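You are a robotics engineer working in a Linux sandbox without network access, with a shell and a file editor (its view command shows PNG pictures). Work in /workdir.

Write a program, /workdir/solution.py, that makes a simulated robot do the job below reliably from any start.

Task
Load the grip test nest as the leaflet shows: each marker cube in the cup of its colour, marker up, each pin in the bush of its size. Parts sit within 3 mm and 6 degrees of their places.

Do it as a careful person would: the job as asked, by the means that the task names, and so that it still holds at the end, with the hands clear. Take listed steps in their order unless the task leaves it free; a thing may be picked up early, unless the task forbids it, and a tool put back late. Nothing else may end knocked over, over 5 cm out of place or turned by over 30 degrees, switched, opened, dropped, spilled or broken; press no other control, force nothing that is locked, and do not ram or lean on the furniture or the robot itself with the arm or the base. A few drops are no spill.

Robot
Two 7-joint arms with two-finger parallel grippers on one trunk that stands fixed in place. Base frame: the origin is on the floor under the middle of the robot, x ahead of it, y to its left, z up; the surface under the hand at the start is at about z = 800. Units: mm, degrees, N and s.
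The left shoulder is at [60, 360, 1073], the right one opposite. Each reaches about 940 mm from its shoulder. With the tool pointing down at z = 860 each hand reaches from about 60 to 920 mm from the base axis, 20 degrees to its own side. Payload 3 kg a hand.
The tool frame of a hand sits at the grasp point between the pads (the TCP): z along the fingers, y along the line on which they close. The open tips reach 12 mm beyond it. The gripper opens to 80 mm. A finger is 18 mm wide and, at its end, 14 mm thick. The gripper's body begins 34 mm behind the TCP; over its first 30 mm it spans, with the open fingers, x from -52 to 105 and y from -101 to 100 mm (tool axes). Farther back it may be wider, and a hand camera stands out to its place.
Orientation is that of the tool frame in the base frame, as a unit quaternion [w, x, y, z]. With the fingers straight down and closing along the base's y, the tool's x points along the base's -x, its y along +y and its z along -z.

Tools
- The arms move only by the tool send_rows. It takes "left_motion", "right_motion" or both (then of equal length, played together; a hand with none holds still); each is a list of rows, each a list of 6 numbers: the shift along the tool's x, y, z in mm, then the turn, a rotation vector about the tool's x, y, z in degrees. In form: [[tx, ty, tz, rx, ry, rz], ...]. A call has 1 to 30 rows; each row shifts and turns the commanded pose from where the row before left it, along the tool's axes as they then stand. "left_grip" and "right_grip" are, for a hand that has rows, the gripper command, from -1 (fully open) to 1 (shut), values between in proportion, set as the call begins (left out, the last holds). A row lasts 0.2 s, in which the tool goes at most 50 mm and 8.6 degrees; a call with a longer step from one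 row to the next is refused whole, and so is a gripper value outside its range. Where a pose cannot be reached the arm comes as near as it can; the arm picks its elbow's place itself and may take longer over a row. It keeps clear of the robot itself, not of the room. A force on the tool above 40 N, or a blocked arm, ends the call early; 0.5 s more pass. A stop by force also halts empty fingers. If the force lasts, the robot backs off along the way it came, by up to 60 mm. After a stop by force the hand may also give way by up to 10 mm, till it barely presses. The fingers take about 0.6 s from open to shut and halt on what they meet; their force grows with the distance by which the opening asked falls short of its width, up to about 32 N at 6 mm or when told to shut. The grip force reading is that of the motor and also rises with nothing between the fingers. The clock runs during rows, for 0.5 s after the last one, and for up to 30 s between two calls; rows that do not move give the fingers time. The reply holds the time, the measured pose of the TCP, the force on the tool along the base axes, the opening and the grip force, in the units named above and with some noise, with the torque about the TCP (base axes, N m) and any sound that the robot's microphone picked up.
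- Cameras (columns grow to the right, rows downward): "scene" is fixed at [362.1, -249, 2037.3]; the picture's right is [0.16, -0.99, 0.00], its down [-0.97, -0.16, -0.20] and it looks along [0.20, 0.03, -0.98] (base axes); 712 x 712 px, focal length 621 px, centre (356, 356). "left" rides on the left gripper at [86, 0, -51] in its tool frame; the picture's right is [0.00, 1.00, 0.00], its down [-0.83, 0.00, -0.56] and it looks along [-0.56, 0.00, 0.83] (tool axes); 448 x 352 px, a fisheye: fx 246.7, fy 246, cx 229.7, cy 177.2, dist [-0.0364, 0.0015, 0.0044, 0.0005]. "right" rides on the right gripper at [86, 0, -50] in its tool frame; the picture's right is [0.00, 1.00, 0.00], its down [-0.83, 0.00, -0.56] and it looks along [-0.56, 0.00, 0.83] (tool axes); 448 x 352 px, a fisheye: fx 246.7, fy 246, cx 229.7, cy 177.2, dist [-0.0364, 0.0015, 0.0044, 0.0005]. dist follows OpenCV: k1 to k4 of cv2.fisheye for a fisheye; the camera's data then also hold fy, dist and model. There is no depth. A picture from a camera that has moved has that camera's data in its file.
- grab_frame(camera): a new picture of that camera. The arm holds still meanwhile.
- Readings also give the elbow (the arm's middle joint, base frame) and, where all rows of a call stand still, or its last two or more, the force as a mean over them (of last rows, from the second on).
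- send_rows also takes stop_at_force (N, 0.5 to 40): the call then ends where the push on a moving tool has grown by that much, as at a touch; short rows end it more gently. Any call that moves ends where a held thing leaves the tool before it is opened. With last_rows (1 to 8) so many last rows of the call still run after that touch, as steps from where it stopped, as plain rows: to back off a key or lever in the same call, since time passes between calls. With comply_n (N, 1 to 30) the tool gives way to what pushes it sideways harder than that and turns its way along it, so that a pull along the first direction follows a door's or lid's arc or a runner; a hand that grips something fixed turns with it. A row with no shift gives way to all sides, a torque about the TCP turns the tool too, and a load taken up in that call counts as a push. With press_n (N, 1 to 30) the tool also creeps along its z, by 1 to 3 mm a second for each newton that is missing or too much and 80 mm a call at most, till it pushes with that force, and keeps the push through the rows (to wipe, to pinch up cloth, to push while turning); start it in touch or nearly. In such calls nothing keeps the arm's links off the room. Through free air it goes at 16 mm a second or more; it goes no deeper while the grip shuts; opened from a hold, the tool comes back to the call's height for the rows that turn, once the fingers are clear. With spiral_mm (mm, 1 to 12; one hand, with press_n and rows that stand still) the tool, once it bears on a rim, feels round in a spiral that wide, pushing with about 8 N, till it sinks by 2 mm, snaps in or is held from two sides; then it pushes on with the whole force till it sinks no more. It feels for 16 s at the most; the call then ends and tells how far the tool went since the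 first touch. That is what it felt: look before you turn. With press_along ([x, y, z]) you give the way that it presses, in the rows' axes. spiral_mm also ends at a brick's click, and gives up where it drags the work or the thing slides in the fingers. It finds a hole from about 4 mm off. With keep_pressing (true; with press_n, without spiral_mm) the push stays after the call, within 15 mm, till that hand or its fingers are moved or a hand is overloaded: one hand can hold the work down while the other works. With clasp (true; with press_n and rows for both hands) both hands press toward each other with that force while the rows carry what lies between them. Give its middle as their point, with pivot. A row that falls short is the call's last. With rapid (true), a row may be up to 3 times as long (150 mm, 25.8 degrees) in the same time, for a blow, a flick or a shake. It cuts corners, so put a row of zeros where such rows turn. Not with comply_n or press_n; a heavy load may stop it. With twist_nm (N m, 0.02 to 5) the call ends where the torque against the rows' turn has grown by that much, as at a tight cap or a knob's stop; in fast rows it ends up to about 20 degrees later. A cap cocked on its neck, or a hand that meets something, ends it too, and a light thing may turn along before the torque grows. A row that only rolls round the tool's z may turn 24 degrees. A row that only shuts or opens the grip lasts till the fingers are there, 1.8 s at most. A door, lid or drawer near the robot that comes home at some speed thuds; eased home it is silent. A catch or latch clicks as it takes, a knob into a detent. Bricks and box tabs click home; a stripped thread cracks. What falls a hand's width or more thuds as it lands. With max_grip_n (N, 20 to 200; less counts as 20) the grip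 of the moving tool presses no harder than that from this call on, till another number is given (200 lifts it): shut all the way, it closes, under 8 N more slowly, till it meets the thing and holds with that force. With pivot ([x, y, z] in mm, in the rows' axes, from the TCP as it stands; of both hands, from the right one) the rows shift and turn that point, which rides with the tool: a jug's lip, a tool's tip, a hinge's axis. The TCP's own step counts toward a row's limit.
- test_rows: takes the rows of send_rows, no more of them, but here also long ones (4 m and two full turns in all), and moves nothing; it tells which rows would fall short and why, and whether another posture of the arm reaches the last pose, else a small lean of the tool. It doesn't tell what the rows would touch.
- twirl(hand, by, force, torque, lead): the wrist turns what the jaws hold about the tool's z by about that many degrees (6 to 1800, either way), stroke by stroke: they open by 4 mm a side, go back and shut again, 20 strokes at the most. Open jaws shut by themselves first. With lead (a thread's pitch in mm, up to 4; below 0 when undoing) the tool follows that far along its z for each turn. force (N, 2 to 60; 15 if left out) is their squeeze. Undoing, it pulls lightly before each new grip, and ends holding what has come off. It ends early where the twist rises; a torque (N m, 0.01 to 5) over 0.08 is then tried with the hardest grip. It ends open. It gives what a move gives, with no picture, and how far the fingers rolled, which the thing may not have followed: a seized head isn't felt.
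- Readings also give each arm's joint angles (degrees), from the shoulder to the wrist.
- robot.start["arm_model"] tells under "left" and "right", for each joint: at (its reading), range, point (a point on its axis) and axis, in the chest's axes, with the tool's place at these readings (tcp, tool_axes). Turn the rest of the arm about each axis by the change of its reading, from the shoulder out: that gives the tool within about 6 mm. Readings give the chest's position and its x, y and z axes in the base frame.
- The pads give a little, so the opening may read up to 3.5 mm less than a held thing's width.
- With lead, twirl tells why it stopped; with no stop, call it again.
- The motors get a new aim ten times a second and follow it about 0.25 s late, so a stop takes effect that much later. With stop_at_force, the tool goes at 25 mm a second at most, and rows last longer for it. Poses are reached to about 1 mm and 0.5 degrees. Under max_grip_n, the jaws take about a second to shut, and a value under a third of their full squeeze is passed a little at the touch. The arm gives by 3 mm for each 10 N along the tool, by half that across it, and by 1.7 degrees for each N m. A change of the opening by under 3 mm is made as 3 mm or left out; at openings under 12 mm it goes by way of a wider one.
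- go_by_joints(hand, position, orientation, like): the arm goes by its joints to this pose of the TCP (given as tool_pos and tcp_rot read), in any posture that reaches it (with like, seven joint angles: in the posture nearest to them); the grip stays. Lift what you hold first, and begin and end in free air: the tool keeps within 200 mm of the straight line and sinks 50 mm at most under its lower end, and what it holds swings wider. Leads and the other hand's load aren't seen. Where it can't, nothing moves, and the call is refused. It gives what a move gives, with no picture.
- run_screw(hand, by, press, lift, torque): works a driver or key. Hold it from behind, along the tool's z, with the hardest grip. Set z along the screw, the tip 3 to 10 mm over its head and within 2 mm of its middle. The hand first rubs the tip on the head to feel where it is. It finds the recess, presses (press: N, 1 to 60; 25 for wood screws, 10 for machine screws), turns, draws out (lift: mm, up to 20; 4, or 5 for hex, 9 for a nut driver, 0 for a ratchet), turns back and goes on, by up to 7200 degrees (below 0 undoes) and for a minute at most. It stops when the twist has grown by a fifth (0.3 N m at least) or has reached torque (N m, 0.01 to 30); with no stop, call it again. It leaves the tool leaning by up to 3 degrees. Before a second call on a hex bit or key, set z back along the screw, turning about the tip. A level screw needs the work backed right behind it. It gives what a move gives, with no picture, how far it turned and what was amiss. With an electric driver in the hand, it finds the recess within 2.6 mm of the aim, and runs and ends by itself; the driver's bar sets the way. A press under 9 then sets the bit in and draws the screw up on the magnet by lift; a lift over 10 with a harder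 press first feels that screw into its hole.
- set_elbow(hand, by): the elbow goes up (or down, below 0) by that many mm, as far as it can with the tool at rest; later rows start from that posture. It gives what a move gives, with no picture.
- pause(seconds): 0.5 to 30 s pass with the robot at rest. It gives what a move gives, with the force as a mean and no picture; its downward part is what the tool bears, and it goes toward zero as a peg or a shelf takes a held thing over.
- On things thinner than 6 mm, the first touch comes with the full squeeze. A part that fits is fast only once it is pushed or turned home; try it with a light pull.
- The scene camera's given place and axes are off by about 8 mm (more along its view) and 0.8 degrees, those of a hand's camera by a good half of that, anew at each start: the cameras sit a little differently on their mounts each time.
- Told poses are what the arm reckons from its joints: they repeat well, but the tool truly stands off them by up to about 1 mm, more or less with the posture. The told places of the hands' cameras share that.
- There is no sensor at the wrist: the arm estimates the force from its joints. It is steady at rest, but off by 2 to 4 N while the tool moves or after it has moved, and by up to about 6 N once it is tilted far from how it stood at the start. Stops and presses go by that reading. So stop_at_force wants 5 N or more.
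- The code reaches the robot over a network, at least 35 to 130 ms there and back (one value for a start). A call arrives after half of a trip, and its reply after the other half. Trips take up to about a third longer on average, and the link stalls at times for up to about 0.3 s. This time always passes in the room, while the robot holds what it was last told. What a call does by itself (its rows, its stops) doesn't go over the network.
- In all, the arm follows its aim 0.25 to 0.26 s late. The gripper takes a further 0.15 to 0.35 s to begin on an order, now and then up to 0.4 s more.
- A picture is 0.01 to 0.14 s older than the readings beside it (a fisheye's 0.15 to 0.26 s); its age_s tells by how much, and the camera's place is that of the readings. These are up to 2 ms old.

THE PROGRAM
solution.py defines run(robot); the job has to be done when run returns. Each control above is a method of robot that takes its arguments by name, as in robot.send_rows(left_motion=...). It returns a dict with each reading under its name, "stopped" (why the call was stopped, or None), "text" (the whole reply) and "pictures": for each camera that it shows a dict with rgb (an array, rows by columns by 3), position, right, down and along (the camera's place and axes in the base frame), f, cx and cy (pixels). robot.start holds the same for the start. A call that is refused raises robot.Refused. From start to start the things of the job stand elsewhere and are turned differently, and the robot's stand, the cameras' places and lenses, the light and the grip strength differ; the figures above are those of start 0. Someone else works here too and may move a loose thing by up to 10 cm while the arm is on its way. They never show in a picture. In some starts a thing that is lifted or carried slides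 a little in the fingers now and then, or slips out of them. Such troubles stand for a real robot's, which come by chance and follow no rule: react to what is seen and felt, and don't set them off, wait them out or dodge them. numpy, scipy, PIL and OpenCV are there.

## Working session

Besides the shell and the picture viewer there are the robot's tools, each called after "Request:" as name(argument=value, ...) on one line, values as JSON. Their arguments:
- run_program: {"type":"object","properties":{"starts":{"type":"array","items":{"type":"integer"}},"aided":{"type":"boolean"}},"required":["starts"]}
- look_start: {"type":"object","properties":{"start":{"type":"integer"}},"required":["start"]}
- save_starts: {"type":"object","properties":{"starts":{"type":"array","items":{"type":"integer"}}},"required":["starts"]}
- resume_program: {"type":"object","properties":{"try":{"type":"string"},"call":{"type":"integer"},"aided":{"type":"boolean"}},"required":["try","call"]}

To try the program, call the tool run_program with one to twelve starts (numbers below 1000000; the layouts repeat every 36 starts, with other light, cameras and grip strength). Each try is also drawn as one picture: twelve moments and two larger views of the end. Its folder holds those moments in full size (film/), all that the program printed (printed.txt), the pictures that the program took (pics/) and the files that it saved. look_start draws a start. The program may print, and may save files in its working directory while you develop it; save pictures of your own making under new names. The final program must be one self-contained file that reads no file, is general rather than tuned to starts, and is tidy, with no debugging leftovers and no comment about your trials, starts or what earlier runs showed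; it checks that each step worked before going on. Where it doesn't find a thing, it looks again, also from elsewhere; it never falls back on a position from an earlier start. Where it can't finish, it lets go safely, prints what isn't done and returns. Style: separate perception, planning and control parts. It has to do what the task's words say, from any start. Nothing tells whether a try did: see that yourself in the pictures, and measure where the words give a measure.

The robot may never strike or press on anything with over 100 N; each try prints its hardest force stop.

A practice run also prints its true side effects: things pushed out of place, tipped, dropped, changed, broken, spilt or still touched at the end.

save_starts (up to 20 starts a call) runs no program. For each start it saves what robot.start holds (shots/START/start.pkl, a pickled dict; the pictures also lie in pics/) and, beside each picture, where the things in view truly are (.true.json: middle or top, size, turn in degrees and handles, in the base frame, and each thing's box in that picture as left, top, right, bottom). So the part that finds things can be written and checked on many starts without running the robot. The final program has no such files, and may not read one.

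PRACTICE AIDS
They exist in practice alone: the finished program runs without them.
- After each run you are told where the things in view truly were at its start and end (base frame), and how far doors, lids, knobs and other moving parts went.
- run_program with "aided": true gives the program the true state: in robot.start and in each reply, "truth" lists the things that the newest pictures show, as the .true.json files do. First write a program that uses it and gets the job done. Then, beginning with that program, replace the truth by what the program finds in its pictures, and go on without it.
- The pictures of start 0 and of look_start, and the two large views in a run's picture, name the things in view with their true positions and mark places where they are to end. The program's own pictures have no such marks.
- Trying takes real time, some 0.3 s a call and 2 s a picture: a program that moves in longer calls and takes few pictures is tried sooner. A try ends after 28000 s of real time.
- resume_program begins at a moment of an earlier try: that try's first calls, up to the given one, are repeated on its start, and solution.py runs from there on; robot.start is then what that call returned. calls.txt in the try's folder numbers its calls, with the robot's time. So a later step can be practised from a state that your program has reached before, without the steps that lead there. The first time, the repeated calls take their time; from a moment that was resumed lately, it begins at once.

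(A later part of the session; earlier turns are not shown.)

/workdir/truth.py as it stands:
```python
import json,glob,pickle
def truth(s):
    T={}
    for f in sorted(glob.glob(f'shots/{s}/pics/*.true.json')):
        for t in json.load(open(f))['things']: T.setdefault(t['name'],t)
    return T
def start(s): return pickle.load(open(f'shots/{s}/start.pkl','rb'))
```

```bash
cd /workdir; python3 -c "
from truth import *
import numpy as np
for s in range(36):
    T=truth(s); S=start(s)
    def f(n):
        if n not in T: return n[:3]+' -'
        t=T[n]; return '%s %d,%d y%d'%(n[:3],*t['centre'][:2],t.get('yaw',0))
    print(s,'|'.join(f(n) for n in ['yellow marker cube','red marker cube','green marker cube','orange marker cube','copper pin','brass pin']), np.round(S['left_tool_pos']).astype(int),np.round(S['right_tool_pos']).astype(int), S['right_tcp_rot'])
for s in range(36):
    T=truth(s)
    if 'nest leaflet' in T: print(s,T['nest leaflet'],T['blue marker cube']['centre']);break
for s in (0,1,2,3):
  print({k:{a:(b if a!='rgb' else b.shape) for a,b in v.items() if a in('f','fy','cx','cy','dist','rgb')} for k,v in start(s)['pictures'].items()})
"
```

```text
0 yel 544,93 y-89|red 478,90 y-89|gre 480,24 y-88|ora 546,27 y-88|cop 779,248 y-118|bra 818,323 y-118 [ 586  305 1119] [ 554 -233 1105] [0.0, 0.0, 1.0, 0.0]
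1 yel 722,13 y-97|red 656,20 y-97|gre 650,-46 y-96|ora 715,-52 y-96|cop 765,120 y-54|bra 716,188 y-54 [ 497  163 1133] [ 574 -395 1055] [0.0, 0.0, 1.0, 0.0]
2 yel 624,104 y-69|red 563,79 y-69|gre 588,18 y-68|ora 649,43 y-68|cop 799,250 y-82|bra 787,333 y-82 [ 533  265 1102] [ 577 -240 1070] [-0.001, 0.001, 1.0, 0.001]
3 yel 688,49 y-113|red 627,74 y-113|gre 602,13 y-112|ora 663,-12 y-112|cop 753,198 y-89|bra 752,282 y-89 [ 521  202 1147] [ 598 -336 1101] [0.0, 0.0, 1.0, 0.0]
4 yel 630,93 y-108|red 567,113 y-108|gre 547,50 y-107|ora 610,30 y-107|cop 800,222 y-117|bra 839,296 y-117 [ 470  254 1124] [ 494 -217 1143] [0.0, 0.0, 1.0, 0.0]
5 yel 789,155 y-86|red 723,149 y-86|gre 729,83 y-85|ora 794,89 y-85|cop 737,288 y-115|bra 773,364 y-115 [ 600  287 1097] [ 604 -174 1137] [0.0, 0.0, 1.0, 0.0]
6 yel 741,129 y-74|red 678,110 y-74|gre 697,47 y-73|ora 760,66 y-73|cop 792,228 y-92|bra 795,312 y-92 [ 519  305 1086] [ 518 -212 1130] [0.0, 0.0, 1.0, 0.0]
7 yel 722,101 y-99|red 657,111 y-99|gre 647,46 y-98|ora 712,36 y-98|cop 710,253 y-120|bra 752,326 y-120 [ 535  265 1062] [ 565 -221 1141] [0.0, 0.0, 1.0, 0.0]
8 yel 762,156 y-109|red 699,176 y-109|gre 679,113 y-108|ora 742,93 y-108|cop 853,328 y-83|bra 843,411 y-83 [ 326  684 1053] [ 611 -108 1064] [0.0, 0.0, 1.0, 0.0]
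9 yel 748,147 y-97|red 683,154 y-97|gre 675,89 y-96|ora 741,82 y-96|cop 714,267 y-74|bra 691,347 y-74 [ 576  321 1116] [ 567 -152 1108] [0.001, -0.002, 1.0, 0.0]
10 yel 666,-19 y-82|red 601,-30 y-82|gre 611,-95 y-81|ora 676,-84 y-81|cop 821,161 y-95|bra 829,244 y-95 [ 491  175 1106] [ 447 -262 1049] [0.0, 0.001, 1.0, 0.0]
11 yel 668,94 y-67|red 608,67 y-67|gre 635,7 y-66|ora 695,34 y-66|cop 810,264 y-112|bra 841,341 y-112 [ 603  249 1136] [ 520 -205 1103] [0.0, 0.0, 1.0, 0.0]
12 yel 672,10 y-89|red 606,7 y-89|gre 609,-59 y-88|ora 675,-56 y-88|cop 732,145 y-112|bra 763,223 y-112 [ 523  106 1063] [ 530 -266 1085] [0.0, -0.001, 1.0, 0.0]
13 yel 644,1 y-84|red 579,-7 y-84|gre 586,-73 y-83|ora 652,-65 y-83|cop 798,160 y-113|bra 831,237 y-113 [ 620  170 1109] [ 490 -285 1131] [0.0, 0.0, 1.0, 0.0]
14 yel 735,76 y-101|red 670,88 y-101|gre 659,23 y-100|ora 724,11 y-100|cop 705,225 y-127|bra 755,292 y-127 [ 505  232 1139] [ 536 -194 1125] [-0.001, 0.0, 1.0, 0.0]
15 yel 548,129 y-80|red 484,117 y-80|gre 496,52 y-79|ora 561,64 y-79|cop 794,271 y-122|bra 838,342 y-122 [ 476  273 1104] [ 529 -156 1054] [0.0, 0.001, 1.0, 0.0]
16 yel 644,-24 y-96|red 578,-18 y-96|gre 572,-84 y-95|ora 638,-89 y-95|cop 828,171 y-78|bra 810,253 y-78 [ 612  140 1051] [ 590 -258 1094] [0.0, 0.0, 1.0, 0.0]
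17 yel 539,-3 y-100|red 474,7 y-100|gre 464,-58 y-99|ora 529,-68 y-99|cop 783,37 y-87|bra 779,121 y-87 [ 613  177 1062] [ 593 -364 1105] [0.0, 0.0, 1.0, 0.0]
18 yel 746,-37 y-102|red 681,-24 y-102|gre 668,-88 y-101|ora 733,-101 y-101|cop 771,73 y-100|bra 785,155 y-100 [ 562  109 1138] [ 582 -359 1112] [0.0, 0.001, 1.0, 0.0]
19 yel 679,112 y-93|red 613,115 y-93|gre 611,49 y-92|ora 677,46 y-92|cop 793,267 y-97|bra 804,351 y-97 [ 535  334 1110] [ 583 -146 1110] [0.0, 0.001, 1.0, 0.0]
20 yel 664,-32 y-113|red 603,-7 y-113|gre 578,-68 y-112|ora 639,-93 y-112|cop 848,177 y-62|bra 808,251 y-62 [ 528  169 1134] [ 532 -305 1092] [0.0, 0.0, 1.0, 0.0]
21 yel 791,53 y-86|red 725,47 y-86|gre 732,-19 y-85|ora 797,-12 y-85|cop 762,186 y-104|bra 782,267 y-104 [ 553  279 1061] [ 482 -247 1071] [-0.001, 0.001, 1.0, -0.001]
22 yel 723,-2 y-102|red 659,11 y-102|gre 646,-54 y-101|ora 711,-67 y-101|cop 756,179 y-91|bra 758,263 y-91 [ 581  211 1069] [ 521 -264 1115] [0.0, 0.0, 1.0, 0.0]
23 yel 780,-17 y-81|red 715,-28 y-81|gre 726,-93 y-80|ora 791,-82 y-80|cop 792,149 y-106|bra 816,230 y-106 [ 574  187 1081] [ 580 -291 1104] [-0.001, 0.001, 1.0, -0.001]
24 yel 556,75 y-64|red 497,45 y-64|gre 528,-14 y-63|ora 586,16 y-63|cop 804,294 y-67|bra 772,371 y-67 [ 521  305 1140] [ 514 -226 1131] [0.0, 0.001, 1.0, 0.0]
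25 yel 690,-44 y-108|red 627,-24 y-108|gre 607,-87 y-107|ora 670,-107 y-107|cop 770,146 y-87|bra 765,230 y-87 [ 566  131 1073] [ 547 -353 1092] [0.0, 0.0, 1.0, 0.0]
26 yel 644,158 y-77|red 580,142 y-77|gre 596,78 y-76|ora 660,94 y-76|cop 816,339 y-95|bra 823,423 y-95 [ 488  289 1101] [ 605 -231 1148] [0.0, 0.0, 1.0, 0.0]
27 yel 743,36 y-126|red 689,74 y-126|gre 651,20 y-125|ora 705,-18 y-125|cop 774,231 y-109|bra 802,311 y-109 [ 600  212 1121] [ 638 -204 1140] [0.001, 0.0, 1.0, 0.0]
28 yel 634,136 y-88|red 568,132 y-88|gre 572,66 y-87|ora 638,70 y-87|cop 748,233 y-71|bra 720,313 y-71 [ 611  275 1052] [ 499 -145 1070] [0.0, 0.0, 1.0, -0.001]
29 yel 663,92 y-64|red 605,62 y-64|gre 635,3 y-63|ora 693,33 y-63|cop 825,203 y-109|bra 852,283 y-109 [ 554  234 1142] [ 624 -312 1099] [0.001, 0.0, 1.0, 0.0]
30 yel 765,69 y-98|red 700,77 y-98|gre 692,11 y-97|ora 757,3 y-97|cop 828,221 y-104|bra 848,303 y-104 [ 608  184 1137] [ 508 -251 1053] [0.0, 0.0, 1.0, 0.0]
31 yel 614,-73 y-125|red 559,-37 y-125|gre 522,-92 y-124|ora 577,-128 y-124|cop 760,121 y-92|bra 763,205 y-92 [ 615  190 1134] [ 517 -276 1072] [0.0, 0.0, 1.0, 0.0]
32 yel 599,7 y-73|red 536,-14 y-73|gre 557,-77 y-72|ora 619,-56 y-72|cop 784,118 y-85|bra 777,202 y-85 [ 506  104 1107] [ 495 -296 1102] [-0.001, 0.001, 1.0, 0.0]
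33 yel 730,32 y-92|red 664,33 y-92|gre 663,-33 y-91|ora 729,-34 y-91|cop 765,237 y-57|bra 719,308 y-57 [ 561  229 1151] [ 544 -207 1133] [0.0, 0.0, 1.0, 0.0]
34 yel 719,-62 y-70|red 657,-85 y-70|gre 680,-147 y-69|ora 742,-123 y-69|cop 680,123 y-79|bra 664,206 y-79 [ 667  172 1088] [ 570 -313 1112] [0.0, 0.0, 1.0, 0.0]
35 yel 745,56 y-99|red 680,65 y-99|gre 671,0 y-98|ora 736,-9 y-98|cop 860,232 y-63|bra 823,308 y-63 [ 492  205 1126] [ 584 -240 1128] [0.0, 0.0, 1.0, 0.0]
8 {'name': 'nest leaflet', 'centre': [961.0, -287.0, 933.0], 'size': [420.0, 193.0, 265.0], 'yaw': -90.0, 'tilt': 0, 'foot_top_z': [800.0, 1065.0], 'box': [-34, 250, 62, 357]} [757.0, -695.0, 819.0]
{'scene': {'f': 620.9, 'cx': 356.0, 'cy': 356.0, 'rgb': (712, 712, 3)}, 'right': {'f': 246.7, 'cx': 229.7, 'cy': 177.2, 'fy': 246.0, 'dist': array([-0.0364,  0.0015,  0.0044,  0.0005]), 'rgb': (352, 448, 3)}, 'left': {'f': 246.7, 'cx': 229.7, 'cy': 177.2, 'fy': 246.0, 'dist': array([-0.0364,  0.0015,  0.0044,  0.0005]), 'rgb': (352, 448, 3)}}
{'scene': {'f': 658.0, 'cx': 356.0, 'cy': 356.0, 'rgb': (712, 712, 3)}, 'right': {'f': 246.7, 'cx': 229.7, 'cy': 177.2, 'fy': 246.0, 'dist': array([-0.0364,  0.0015,  0.0044,  0.0005]), 'rgb': (352, 448, 3)}, 'left': {'f': 246.7, 'cx': 229.7, 'cy': 177.2, 'fy': 246.0, 'dist': array([-0.0364,  0.0015,  0.0044,  0.0005]), 'rgb': (352, 448, 3)}}
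{'scene': {'f': 978.1, 'cx': 356.0, 'cy': 356.0, 'rgb': (712, 712, 3)}, 'right': {'f': 246.7, 'cx': 229.7, 'cy': 177.2, 'fy': 246.0, 'dist': array([-0.0364,  0.0015,  0.0044,  0.0005]), 'rgb': (352, 448, 3)}, 'left': {'f': 246.7, 'cx': 229.7, 'cy': 177.2, 'fy': 246.0, 'dist': array([-0.0364,  0.0015,  0.0044,  0.0005]), 'rgb': (352, 448, 3)}}
{'scene': {'f': 570.6, 'cx': 356.0, 'cy': 356.0, 'rgb': (712, 712, 3)}, 'right': {'f': 246.7, 'cx': 229.7, 'cy': 177.2, 'fy': 246.0, 'dist': array([-0.0364,  0.0015,  0.0044,  0.0005]), 'rgb': (352, 448, 3)}, 'left': {'f': 246.7, 'cx': 229.7, 'cy': 177.2, 'fy': 246.0, 'dist': array([-0.0364,  0.0015,  0.0044,  0.0005]), 'rgb': (352, 448, 3)}}
```

View /workdir/runs/003_start10/pics/000_scene.png

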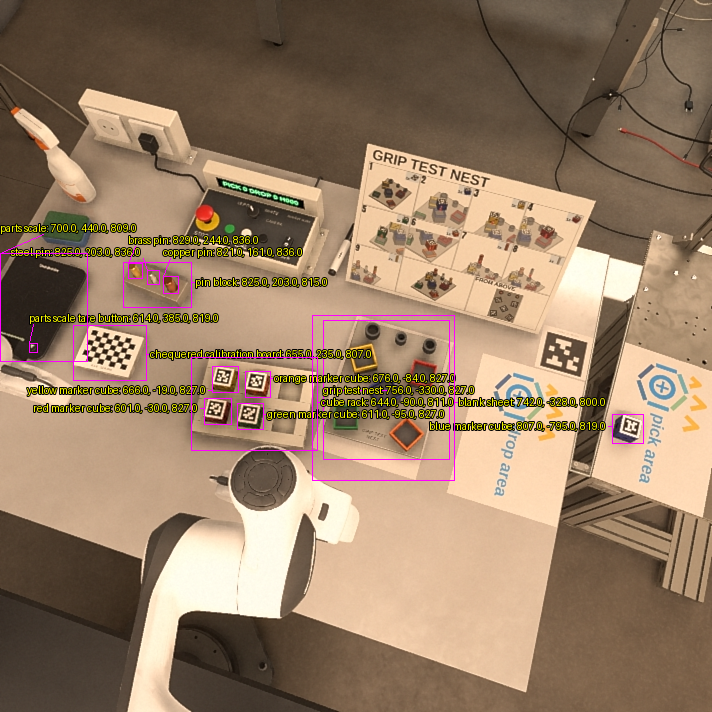

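```bash
cd /workdir; python3 -c "
from PIL import Image
from truth import *
im=Image.new('RGB',(448*3,352*4))
for k in range(12):
    im.paste(Image.fromarray(start(k*3+1)['pictures']['right']['rgb']),((k%3)*448,(k//3)*352))
im.save('v/a.png')
"
```

```text
(no output)
```

View /workdir/v/a.png

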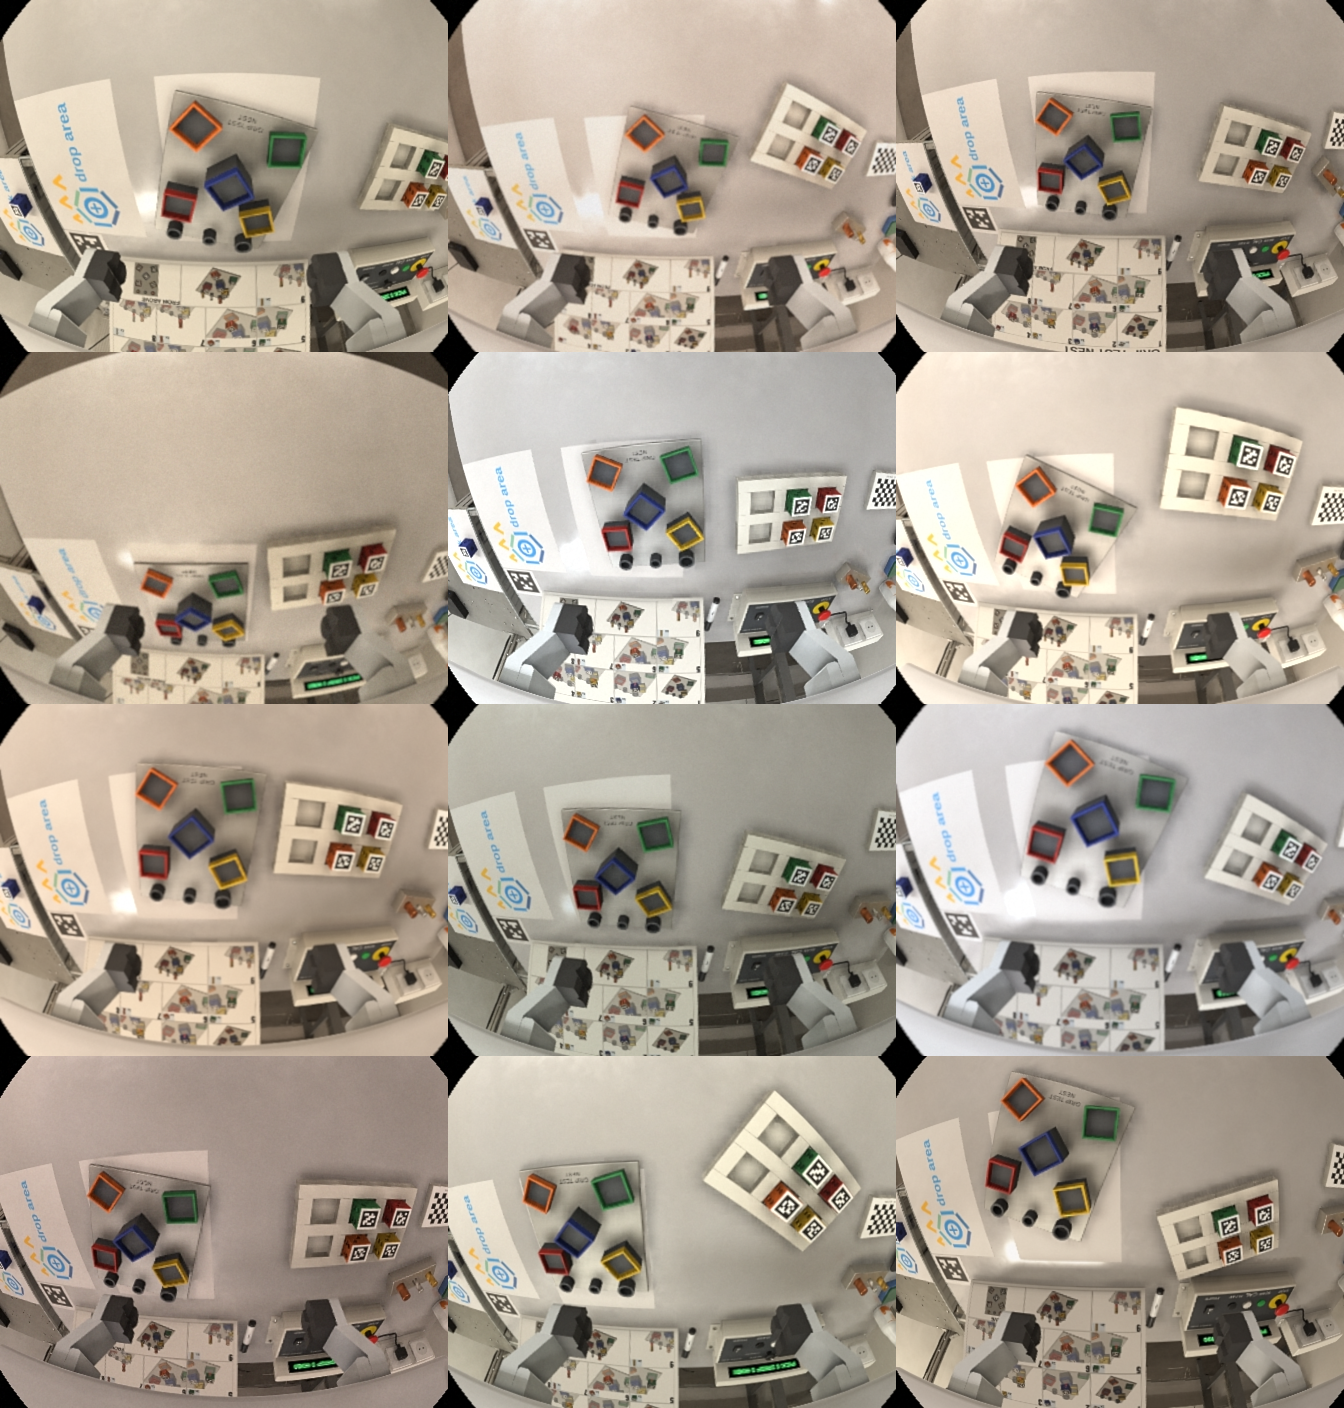

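```bash
cd /workdir; mkdir -p dev; cat > dev/xlib.py <<'E'
import numpy as np, pickle, time
from scipy.spatial.transform import Rotation as Rot
def qR(q): return Rot.from_quat([q[1],q[2],q[3],q[0]]).as_matrix()
DOWN=np.diag([-1.,1,-1])
def ori(yaw=0,pitch=0,roll=0):
    return Rot.from_euler('z',yaw,degrees=True).as_matrix()@DOWN@Rot.from_euler('yx',[pitch,roll],degrees=True).as_matrix()
class X:
    def __init__(s,robot): s.r=robot; s.last=robot.start; s.shots=[]
    def pose(s,h): return np.array(s.last[h+'_tool_pos'],float), qR(s.last[h+'_tcp_rot'])
    def rows(s,h,p,R,step=40,astep=8):
        p0,R0=s.pose(h); p=np.array(p,float)
        rv=Rot.from_matrix(R0.T@R).as_rotvec()
        n=int(max(1,np.ceil(np.linalg.norm(p-p0)/step),np.ceil(np.degrees(np.linalg.norm(rv))/astep)))
        out=[]
        for i in range(n):
            Ri=R0@Rot.from_rotvec(rv*i/n).as_matrix()
            out.append([float(v) for v in np.r_[Ri.T@(p-p0)/n,np.degrees(rv)/n]])
        return out
    def move(s,h,p,R,step=40,**k):
        rows=s.rows(h,p,R,step)+[[0]*6]
        for i in range(0,len(rows),30):
            s.last=s.r.send_rows(**{h+'_motion':rows[i:i+30]},**k)
        p1,R1=s.pose(h)
        print('move',h,np.round(p,1),'err',np.round(p1-p,2),np.round(np.degrees(Rot.from_matrix(R.T@R1).as_rotvec()),2),s.last['stopped'],list(s.last['pictures']),s.last['clock'],s.last[h+'_ft_force'],s.last[h+'_joint angles'])
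    def look(s,h,tag=''):
        r=s.r.grab_frame(camera=h)
        s.shots.append((tag,h,r,dict(s.last,pictures=None)))
        return r
    def view(s,h,target,R,dist,tag=''):
        cam=np.array(target,float)-dist*(R@np.array([-.56,0,.83]))
        s.move(h,cam-R@np.array([86,0,-50.5]),R)
        return s.look(h,tag)
E
cat dev/xlib.py > solution.py; cat >> solution.py <<'E'
def run(robot):
    x=X(robot)
    T={t['name']:t for t in robot.start['truth']}
    print(list(T))
    nest=np.array([617,-294,830.])
    r=x.view('right',nest,ori(0,-15),260,'nest')
    print(r['text']); print(x.last['text']); print([k for k in r])
    for yaw,pitch,d in [(0,25,260),(0,0,230),(45,10,230),(90,10,230),(-45,10,230),(-90,10,230)]:
        x.view('right',nest,ori(yaw,pitch),d,'nest')
    Rn=Rot.from_euler('z',-102,degrees=True).as_matrix()
    for loc in [(0,0),(-55,45),(55,45),(-55,-80),(55,-80),(0,95)]:
        for yaw,pitch in [(-50,10),(0,0),(50,10)]:
            x.view('right',nest+Rn@np.array([*loc,10]),ori(yaw,pitch),165,'nestc')
    x.move('right',[620,-400,1000],ori(0))
    for y,z,xx in [(-477,835,835),(-337,835,835),(-477,930,895),(-380,930,895),(-290,930,895),(-200,930,895)]:
        x.view('right',[xx,y,z],ori(0,-10),150,'leaf')
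    x.move('right',[620,-400,1000],ori(0))
    for yaw,pitch in [(-20,10),(20,0),(60,10),(100,10)]:
        x.view('right',[512,58,846],ori(yaw,pitch),170,'rack')
    x.move('right',[560,-400,1050],ori(0))
    for yaw,pitch,d in [(0,0,250),(-40,0,170),(0,0,170),(40,0,170),(0,-15,150)]:
        x.view('left',[799,286,850],ori(yaw,pitch),d,'pins')
    x.look('scene','s')
    pickle.dump(x.shots,open('shots.pkl','wb'))
    print(robot.test_rows(right_motion=[[-300,-400,200,0,0,0]])['text'])
E
python3 -c "
import sys; sys.path.insert(0,'dev')
from xlib import *
print(ori(0,25)@[-.56,0,.83], ori(0,25)@[0,0,1])"
```

```text
[ 0.1567592   0.         -0.98890169] [-0.42261826  0.         -0.90630779]
```

```bash
cd /workdir; sed -i 's/,930,895)/,920,862)/g' solution.py; grep -n "920" solution.py
```

```text
47:    for y,z,xx in [(-477,835,835),(-337,835,835),(-477,920,862),(-380,920,862),(-290,920,862),(-200,920,862)]:
```

Request:
run_program(starts=[0], aided=true)

```text
start 0: the program ran to its end; ended at 101 s after 85 calls; force stops 0; side effects: none; picture: runs/004_start0/film.png
truly, at the start (base frame, mm): grip test nest middle [617.0, -294.0, 827.0], turned -102.0 degrees; blue marker cube middle [707.0, -745.0, 819.0], turned -93.0 degrees; green marker cube middle [480.0, 24.0, 827.0], turned -88.0 degrees; orange marker cube middle [546.0, 27.0, 827.0], turned -88.0 degrees; red marker cube middle [478.0, 90.0, 827.0], turned -89.0 degrees; yellow marker cube middle [544.0, 93.0, 827.0], turned -89.0 degrees; copper pin middle [779.0, 248.0, 836.0], turned -118.0 degrees; steel pin middle [799.0, 286.0, 836.0], turned -118.0 degrees; brass pin middle [818.0, 323.0, 836.0], turned -118.0 degrees; chequered calibration board middle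 [555.0, 285.0, 807.0], turned -86.0 degrees; blank sheet middle [642.0, -278.0, 800.0], its own corners [[493.0, -173.0, 800.0], [493.0, -383.0, 800.0], [790.0, -383.0, 800.0], [790.0, -173.0, 800.0]], 100% lying open; parts scale tare button middle [514.0, 435.0, 819.0], slid to -0.0 (shut 0.0, open 2.0); parts scale middle [600.0, 490.0, 809.0], turned -90.0 degrees; pin block middle [799.0, 286.0, 815.0], turned -118.0 degrees; cube rack middle [513.0, 26.0, 811.0], turned -88.0 degrees; red stop button middle [885.0, 195.0, 870.0], slid to 0.0 (shut 0.0, open 8.0)
truly, at the end (base frame, mm): grip test nest middle [617.0, -294.0, 827.0], turned -102.0 degrees; blue marker cube middle [707.0, -745.0, 819.0], turned -93.0 degrees; green marker cube middle [480.0, 24.0, 827.0], turned -88.0 degrees; orange marker cube middle [546.0, 27.0, 827.0], turned -88.0 degrees; red marker cube middle [478.0, 90.0, 827.0], turned -89.0 degrees; yellow marker cube middle [544.0, 93.0, 827.0], turned -89.0 degrees; copper pin middle [779.0, 248.0, 836.0], turned -118.0 degrees; steel pin middle [799.0, 286.0, 836.0], turned -118.0 degrees; brass pin middle [818.0, 323.0, 836.0], turned -118.0 degrees; pin block middle [799.0, 286.0, 815.0], turned -118.0 degrees; red stop button middle [885.0, 195.0, 870.0], slid to 0.0 (shut 0.0, open 8.0); scan button middle [878.0, 140.0, 852.0], slid to -0.0 (shut 0.0, open 3.0); calibrate button middle [878.0, 102.0, 852.0], slid to -0.0 (shut 0.0, open 3.0); sponge middle [790.0, 500.0, 816.0]; camera dial middle [926.0, 102.0, 863.0], turned to -45.0 degrees (shut -45.0, open 45.0); scan console cord middle [1004.0, 323.0, 810.0]
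truly, parts that move: parts scale tare button slides from 0 (shut) to 2 (open) mm: -0 at the start, -0 to -0 on the way, -0 at the end; red stop button slides from 0 (shut) to 8 (open) mm: 0 at the start, 0 to 0 on the way, 0 at the end; console power switch turns from -12 (shut) to 12 (open) degrees: 12 at the start, 12 to 12 on the way, 12 at the end; clear button slides from 0 (shut) to 3 (open) mm: -0 at the start, -0 to -0 on the way, -0 at the end; calibrate button slides from 0 (shut) to 3 (open) mm: -0 at the start, -0 to -0 on the way, -0 at the end; scan button slides from 0 (shut) to 3 (open) mm: -0 at the start, -0 to -0 on the way, -0 at the end; camera dial turns from -45 (shut) to 45 (open) degrees: -45 at the start, -45 to -45 on the way, -45 at the end
-12.6]
move right [ 824.1 -337.   908.2] err [-0.12  1.    0.38] [ 0.1   0.13 -0.12] None [] 68.8 [0.0, 1.0, 0.8] [5.5, 43.8, -4.9, 80.4, 4.0, 46.1, -0.3]
move right [ 851.1 -477.   993.2] err [-1.02 -1.5  -0.82] [-0.12 -0.44 -0.1 ] None [] 70.7 [-0.7, 0.1, 0.1] [-5.8, 46.7, -4.9, 62.8, 6.0, 60.5, -11.5]
move right [ 851.1 -380.   993.2] err [0.58 0.8  0.08] [-0.01  0.24 -0.11] None [] 72.3 [-0.9, -0.3, -0.1] [1.5, 44.8, -4.6, 65.7, 4.0, 59.8, -3.3]
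move right [ 851.1 -290.   993.2] err [ 0.08  0.3  -0.12] [0.15 0.13 0.45] None [] 73.8 [-1.0, -0.4, 1.6] [8.0, 45.5, -4.3, 64.5, 2.3, 60.3, 4.7]
move right [ 851.1 -200.   993.2] err [-0.22 -0.5   0.08] [ 0.11  0.13 -0.01] None [] 75.4 [-0.8, 0.2, 1.4] [14.0, 49.6, -3.8, 57.4, 0.9, 63.4, 11.4]
move right [ 620 -400 1000] err [ 0.9 -0.6 -0.8] [-0.34 -0.46 -0.23] None [] 78.0 [-1.4, 0.6, 1.2] [3.5, 6.8, -7.8, 121.3, 1.6, 51.5, -5.5]
move right [518.3  55.7 936.8] err [-0.17 -0.22 -1.52] [ 0.13 -0.    0.01] None [] 81.4 [-1.5, 0.5, 1.5] [33.1, 23.5, 7.7, 106.5, 6.8, 55.4, 56.2]
move right [503.4  54.9 936.6] err [ 0.25  0.05 -0.3 ] [-0.02  0.11 -0.15] None [] 83.5 [-0.6, 0.2, 0.8] [32.4, 19.7, 11.2, 113.5, -5.0, 47.4, 26.2]
move right [515.3  63.8 936.8] err [-0.64 -0.78  0.28] [0.   0.08 0.12] None [] 85.6 [-1.0, 0.1, 0.8] [29.7, 27.0, 15.9, 100.7, -10.9, 63.5, -9.6]
move right [510.8  64.6 936.8] err [ 0.36  1.13 -0.42] [-0.13  0.17 -0.36] None [] 87.7 [-2.2, -0.1, -0.8] [26.9, 25.6, 20.5, 104.4, -19.7, 59.3, -42.9]
move right [ 560 -400 1050] err [-3.1 -1.4 -0.8] [-0.11 -0.11  0.23] None [] 91.2 [-1.1, -0.5, 0.4] [-1.7, -7.0, -3.1, 130.1, -0.3, 56.8, -4.3]
move left [ 745.  286. 1007.] err [-0.8  0.  -0.5] [0.   0.   0.11] None [] 93.1 [-1.5, -1.0, -0.8] [4.5, 27.9, 2.1, 89.0, -1.1, 63.1, 6.8]
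move left [792.  291.9 940.6] err [ 0.45  0.79 -0.1 ] [ 0.25  0.03 -0.01] None [] 95.0 [1.6, -0.8, -1.0] [-0.5, 41.5, 7.9, 77.0, -5.7, 62.0, -31.9]
move left [789.8 286.  940.6] err [-0.2 -0.6  0.5] [ 0.    0.   -0.23] None [] 96.9 [0.1, 0.6, -0.5] [5.1, 40.7, 1.0, 77.8, -0.8, 61.5, 6.4]
move left [792.  280.1 940.6] err [ 0.75 -0.29 -0.3 ] [ 0.23 -0.28  0.01] None [] 98.8 [0.3, 0.7, -0.5] [10.4, 41.4, -5.7, 77.0, 4.1, 61.4, 44.2]
move left [781.8 286.  922. ] err [-0.08  0.5   0.7 ] [-0.1  -0.06  0.13] None [] 100.8 [1.2, -0.2, 0.6] [5.7, 33.6, 0.4, 97.5, -3.3, 34.1, 8.4]
right hand would fall short: row 1 (row 1: the arm is stretched; short by 123.0 mm and 0.0 degrees; no clear posture reaches the last pose from here)
```

```bash
cd /workdir; ls runs/004_start0 runs/004_start0/pics | head -30; head -c 3500 runs/004_start0/printed.txt; head -5 runs/004_start0/calls.txt | cut -c1-300
```

```text
runs/004_start0:
calls.txt
film
film.png
pics
printed.txt
shots.pkl
solution.py

runs/004_start0/pics:
000_left.json
000_left.png
000_right.json
000_right.png
000_scene.json
000_scene.png
002_right.json
002_right.png
004_right.json
004_right.png
007_right.json
007_right.png
009_right.json
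009_right.png
011_right.json
011_right.png
014_right.json
014_right.png
016_right.json
016_right.png
['grip test nest', 'blue marker cube', 'green marker cube', 'orange marker cube', 'red marker cube', 'yellow marker cube', 'copper pin', 'steel pin', 'brass pin', 'chequered calibration board', 'blank sheet', 'parts scale tare button', 'parts scale', 'pin block', 'cube rack', 'red stop button']
move right [ 516.6 -294.   974.2] err [-0.35 -0.3   0.36] [-0.13  0.05 -0.1 ] None [] 1.6 [0.1, 1.5, 2.1] [5.5, -11.5, 3.0, 152.6, -3.6, 24.1, 11.4]
taken
clock: 1.6
left_tool_pos: [585.6, 304.7, 1119.5]
left_tcp_rot: [0.0, 0.0, 1.0, 0.0]
left_ft_force: [-2.2, -1.8, -0.5]
left_ft_torque: [0.13, -0.1, -0.1]
left_width: 80.0
left_gripper_force: 0.1
left_joint angles: [3.9, -5.1, 2.0, 117.3, 0.2, 67.9, 5.9]
left_elbow: [114.0, 353.1, 1395.0]
right_tool_pos: [516.3, -294.3, 974.6]
right_tcp_rot: [0.13, -0.001, 0.991, 0.001]
right_ft_force: [0.1, 1.5, 2.1]
right_ft_torque: [-0.2, -0.17, -0.11]
right_width: 80.0
right_gripper_force: 0.0
right_joint angles: [5.5, -11.5, 3.0, 152.6, -3.6, 24.1, 11.4]
right_elbow: [76.7, -353.9, 1398.8]
right joints allow a turn about the tool's z of: [150.0, -260.0]
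chest position: [-0.1, 0.1, 1073.0]
chest axes: [[1.0, 0.0, 0.0], [0.0, 1.0, 0.0], [0.0, 0.0, 1.0]]
['stopped', 'text', 'taken', 'truth', 'pictures']
move right [ 632.8 -294.  1005. ] err [ 0.66  0.3  -0.3 ] [ 0.   -0.04  0.  ] None [] 3.5 [-1.0, 0.2, -0.1] [4.7, 24.1, 1.2, 92.6, 2.0, 88.3, 5.5]
move right [ 574.2 -294.   970.4] err [-0.7  0.4  0.2] [-0.11 -0.11  0.  ] None [] 5.1 [-0.4, 0.3, 1.2] [5.8, 2.5, 1.5, 131.5, 0.0, 45.9, 7.4]
move right [ 604.4 -306.6  975.7] err [ 0.66 -0.54 -0.4 ] [0.15 0.38 0.28] None [] 7.2 [-1.9, 0.3, 1.1] [4.5, 10.6, 3.0, 118.2, -8.1, 59.7, -32.7]
move right [ 617.  -311.8  975.7] err [ 0.1   0.47 -0.3 ] [-0.08 -0.01 -0.01] None [] 9.3 [-1.2, 0.2, 1.5] [1.9, 9.2, 5.6, 121.5, -13.8, 51.5, -73.7]
move right [ 604.4 -281.4  975.7] err [-0.64 -0.36  1.1 ] [-0.13  0.13 -0.28] None [] 13.6 [-1.8, -0.3, 1.5] [7.9, 9.7, -2.0, 119.6, 9.8, 57.3, 44.9]
move right [ 617.  -276.2  975.7] err [ 0.7   0.53 -0.1 ] [-0.1  -0.02  0.24] None [] 15.7 [-1.9, 0.1, 0.8] [10.7, 8.9, -4.4, 122.6, 14.3, 48.3, 87.0]
move right [ 622.6 -300.7  926.2] err [-0.3  -0.13 -0.75] [-0.05  0.16 -0.27] None [] 17.8 [-2.0, 0.9, 1.9] [5.9, 16.6, -1.9, 118.3, 11.2, 51.7, 46.2]
move right [ 610.6 -294.   926.4] err [-0.3   0.    0.05] [ 0.11 -0.11  0.11] None [] 20.0 [-0.7, 0.6, 1.0] [4.9, 12.4, 2.0, 125.7, -0.8, 41.9, 7.5]
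move right [ 622.6 -287.3  926.2] err [ 0.2  -0.27  0.35] [ 0.1  -0.19  0.12] None [] 22.3 [-0.1, -0.8, 0.5] [2.9, 17.5, 6.3, 116.5, -10.3, 54.0, -34.1]
move right [ 678.  -256.2  926.2] err [-0.15 -0.47 -0.35] [ 0.09 -0.04 -0.  ] None [] 25.8 [-1.0, -0.8, 1.1] [10.1, 25.7, -2.8, 104.2, 11.6, 56.2, 50.5]
move right [ 666.1 -249.6  926.4] err [ 0.45 -0.04  0.05] [0.   0.34 0.  ] None [] 28.1 [-1.0, -0.2, -0.1] [8.4, 21.6, 2.0, 111.5, -1.0, 47.2, 10.9]
move right [ 678.  -242.9  926.2] err [-0.25  1.29 -0.35] [-0.08 -0.04 -0.1 ] None [] 30.4 [-0.9, 0.8, 1.6] [5.6, 27.5, 7.6, 101.0, -11.0, 60.2, -31.3]
move right [ 655.2 -363.8  926.2] err [ 0.12 -1.07  0.25] [-0.13  0.06  0.13] None [] 33.9 [-0.1, 0.5, 1.1] [3.3, 21.3, -6.0, 110.8, 11.7, 55.2, 40.4]
move right [ 643.2 -357.2  926.4] err [-0.18  0.05 -0.35] [ 0.11  0.11 -0.34] None [] 36.1 [-0.6, 0.2, 0.3] [1.5, 16.6, -1.3, 119.4, 0.4, 44.1, -0.2]
move right [ 655.2 -350.5  926.2] err [-0.08  0.08 -0.15] [0.24 0.   0.39] None [] 38.4 [-0.4, -0.5, 1.0] [-0.4, 21.3, 3.4, 110.8, -10.7, 55.0, -40.2]
move1 1.6 s send_rows
2 1.7 s grab_frame
3 3.5 s send_rows
4 3.5 s grab_frame
5 5.1 s send_rows
```

View /workdir/runs/004_start0/film.png

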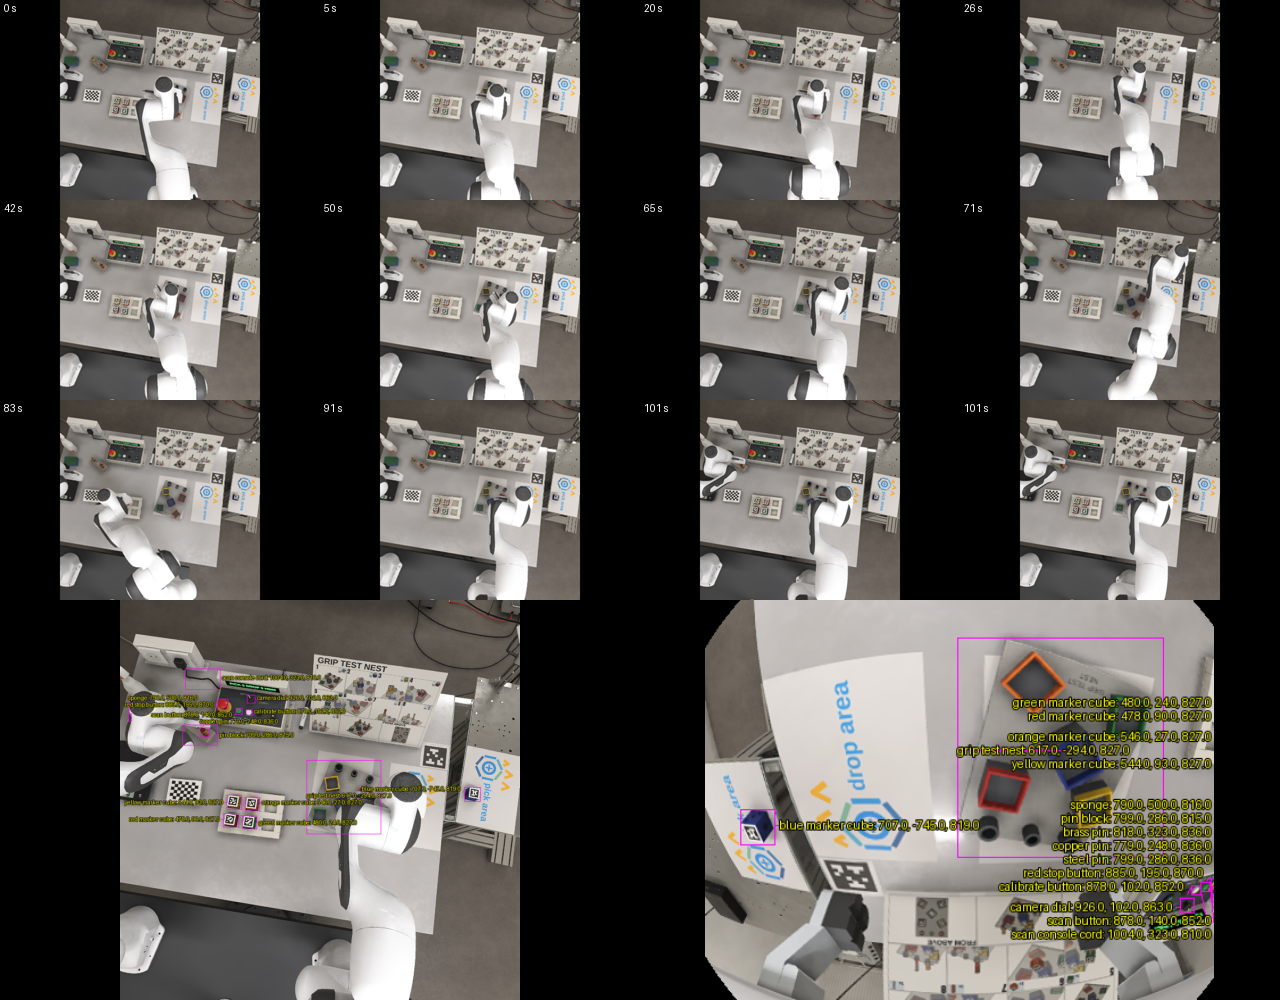

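```bash
cd /workdir; cat > dev/mont.py <<'E'
import numpy as np, cv2
def mont(ims,path,cols=3,scale=1,labels=None):
    ims=[cv2.resize(i,None,fx=scale,fy=scale,interpolation=cv2.INTER_CUBIC) if scale!=1 else i.copy() for i in ims]
    h=max(i.shape[0] for i in ims); w=max(i.shape[1] for i in ims)
    rows=(len(ims)+cols-1)//cols
    M=np.zeros((h*rows,w*cols,3),np.uint8)
    for k,i in enumerate(ims):
        if i.ndim==2: i=np.dstack([i]*3)
        i=np.ascontiguousarray(i)
        if labels: cv2.putText(i,str(labels[k]),(3,14),0,.5,(255,0,255),1)
        M[k//cols*h:k//cols*h+i.shape[0],k%cols*w:k%cols*w+i.shape[1]]=i
    cv2.imwrite(path,M[...,::-1])
E
python3 -c "
import pickle,sys; sys.path.insert(0,'dev')
from mont import *
S=pickle.load(open('runs/004_start0/shots.pkl','rb'))
print([(i,s[0]) for i,s in enumerate(S)])
print(S[0][2]['taken'], {k:v for k,v in S[0][2]['pictures']['right'].items() if k!='rgb'})
g=lambda i:S[i][2]['pictures'][S[i][1]]['rgb']
mont([g(i)[::-1,::-1] for i in (25,27,28,29)],'v/a.png',2,1.7)
mont([g(i) for i in (1,8,23,32,37,39)],'v/b.png',2,1.6)
"
```

```text
[(0, 'nest'), (1, 'nest'), (2, 'nest'), (3, 'nest'), (4, 'nest'), (5, 'nest'), (6, 'nest'), (7, 'nestc'), (8, 'nestc'), (9, 'nestc'), (10, 'nestc'), (11, 'nestc'), (12, 'nestc'), (13, 'nestc'), (14, 'nestc'), (15, 'nestc'), (16, 'nestc'), (17, 'nestc'), (18, 'nestc'), (19, 'nestc'), (20, 'nestc'), (21, 'nestc'), (22, 'nestc'), (23, 'nestc'), (24, 'nestc'), (25, 'leaf'), (26, 'leaf'), (27, 'leaf'), (28, 'leaf'), (29, 'leaf'), (30, 'leaf'), (31, 'rack'), (32, 'rack'), (33, 'rack'), (34, 'rack'), (35, 'pins'), (36, 'pins'), (37, 'pins'), (38, 'pins'), (39, 'pins'), (40, 's')]
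 {'position': array([ 420.8, -294.7, 1001.2]), 'right': array([-3.4e-03,  1.0e+00,  4.0e-04]), 'down': array([0.6547, 0.0019, 0.756 ]), 'along': array([ 0.7559,  0.0028, -0.6547]), 'f': 246.7, 'cx': 229.7, 'cy': 177.2, 'fy': 246.0, 'dist': array([-0.0364,  0.0015,  0.0044,  0.0005]), 'model': 'fisheye', 'age_s': 0.193}
```

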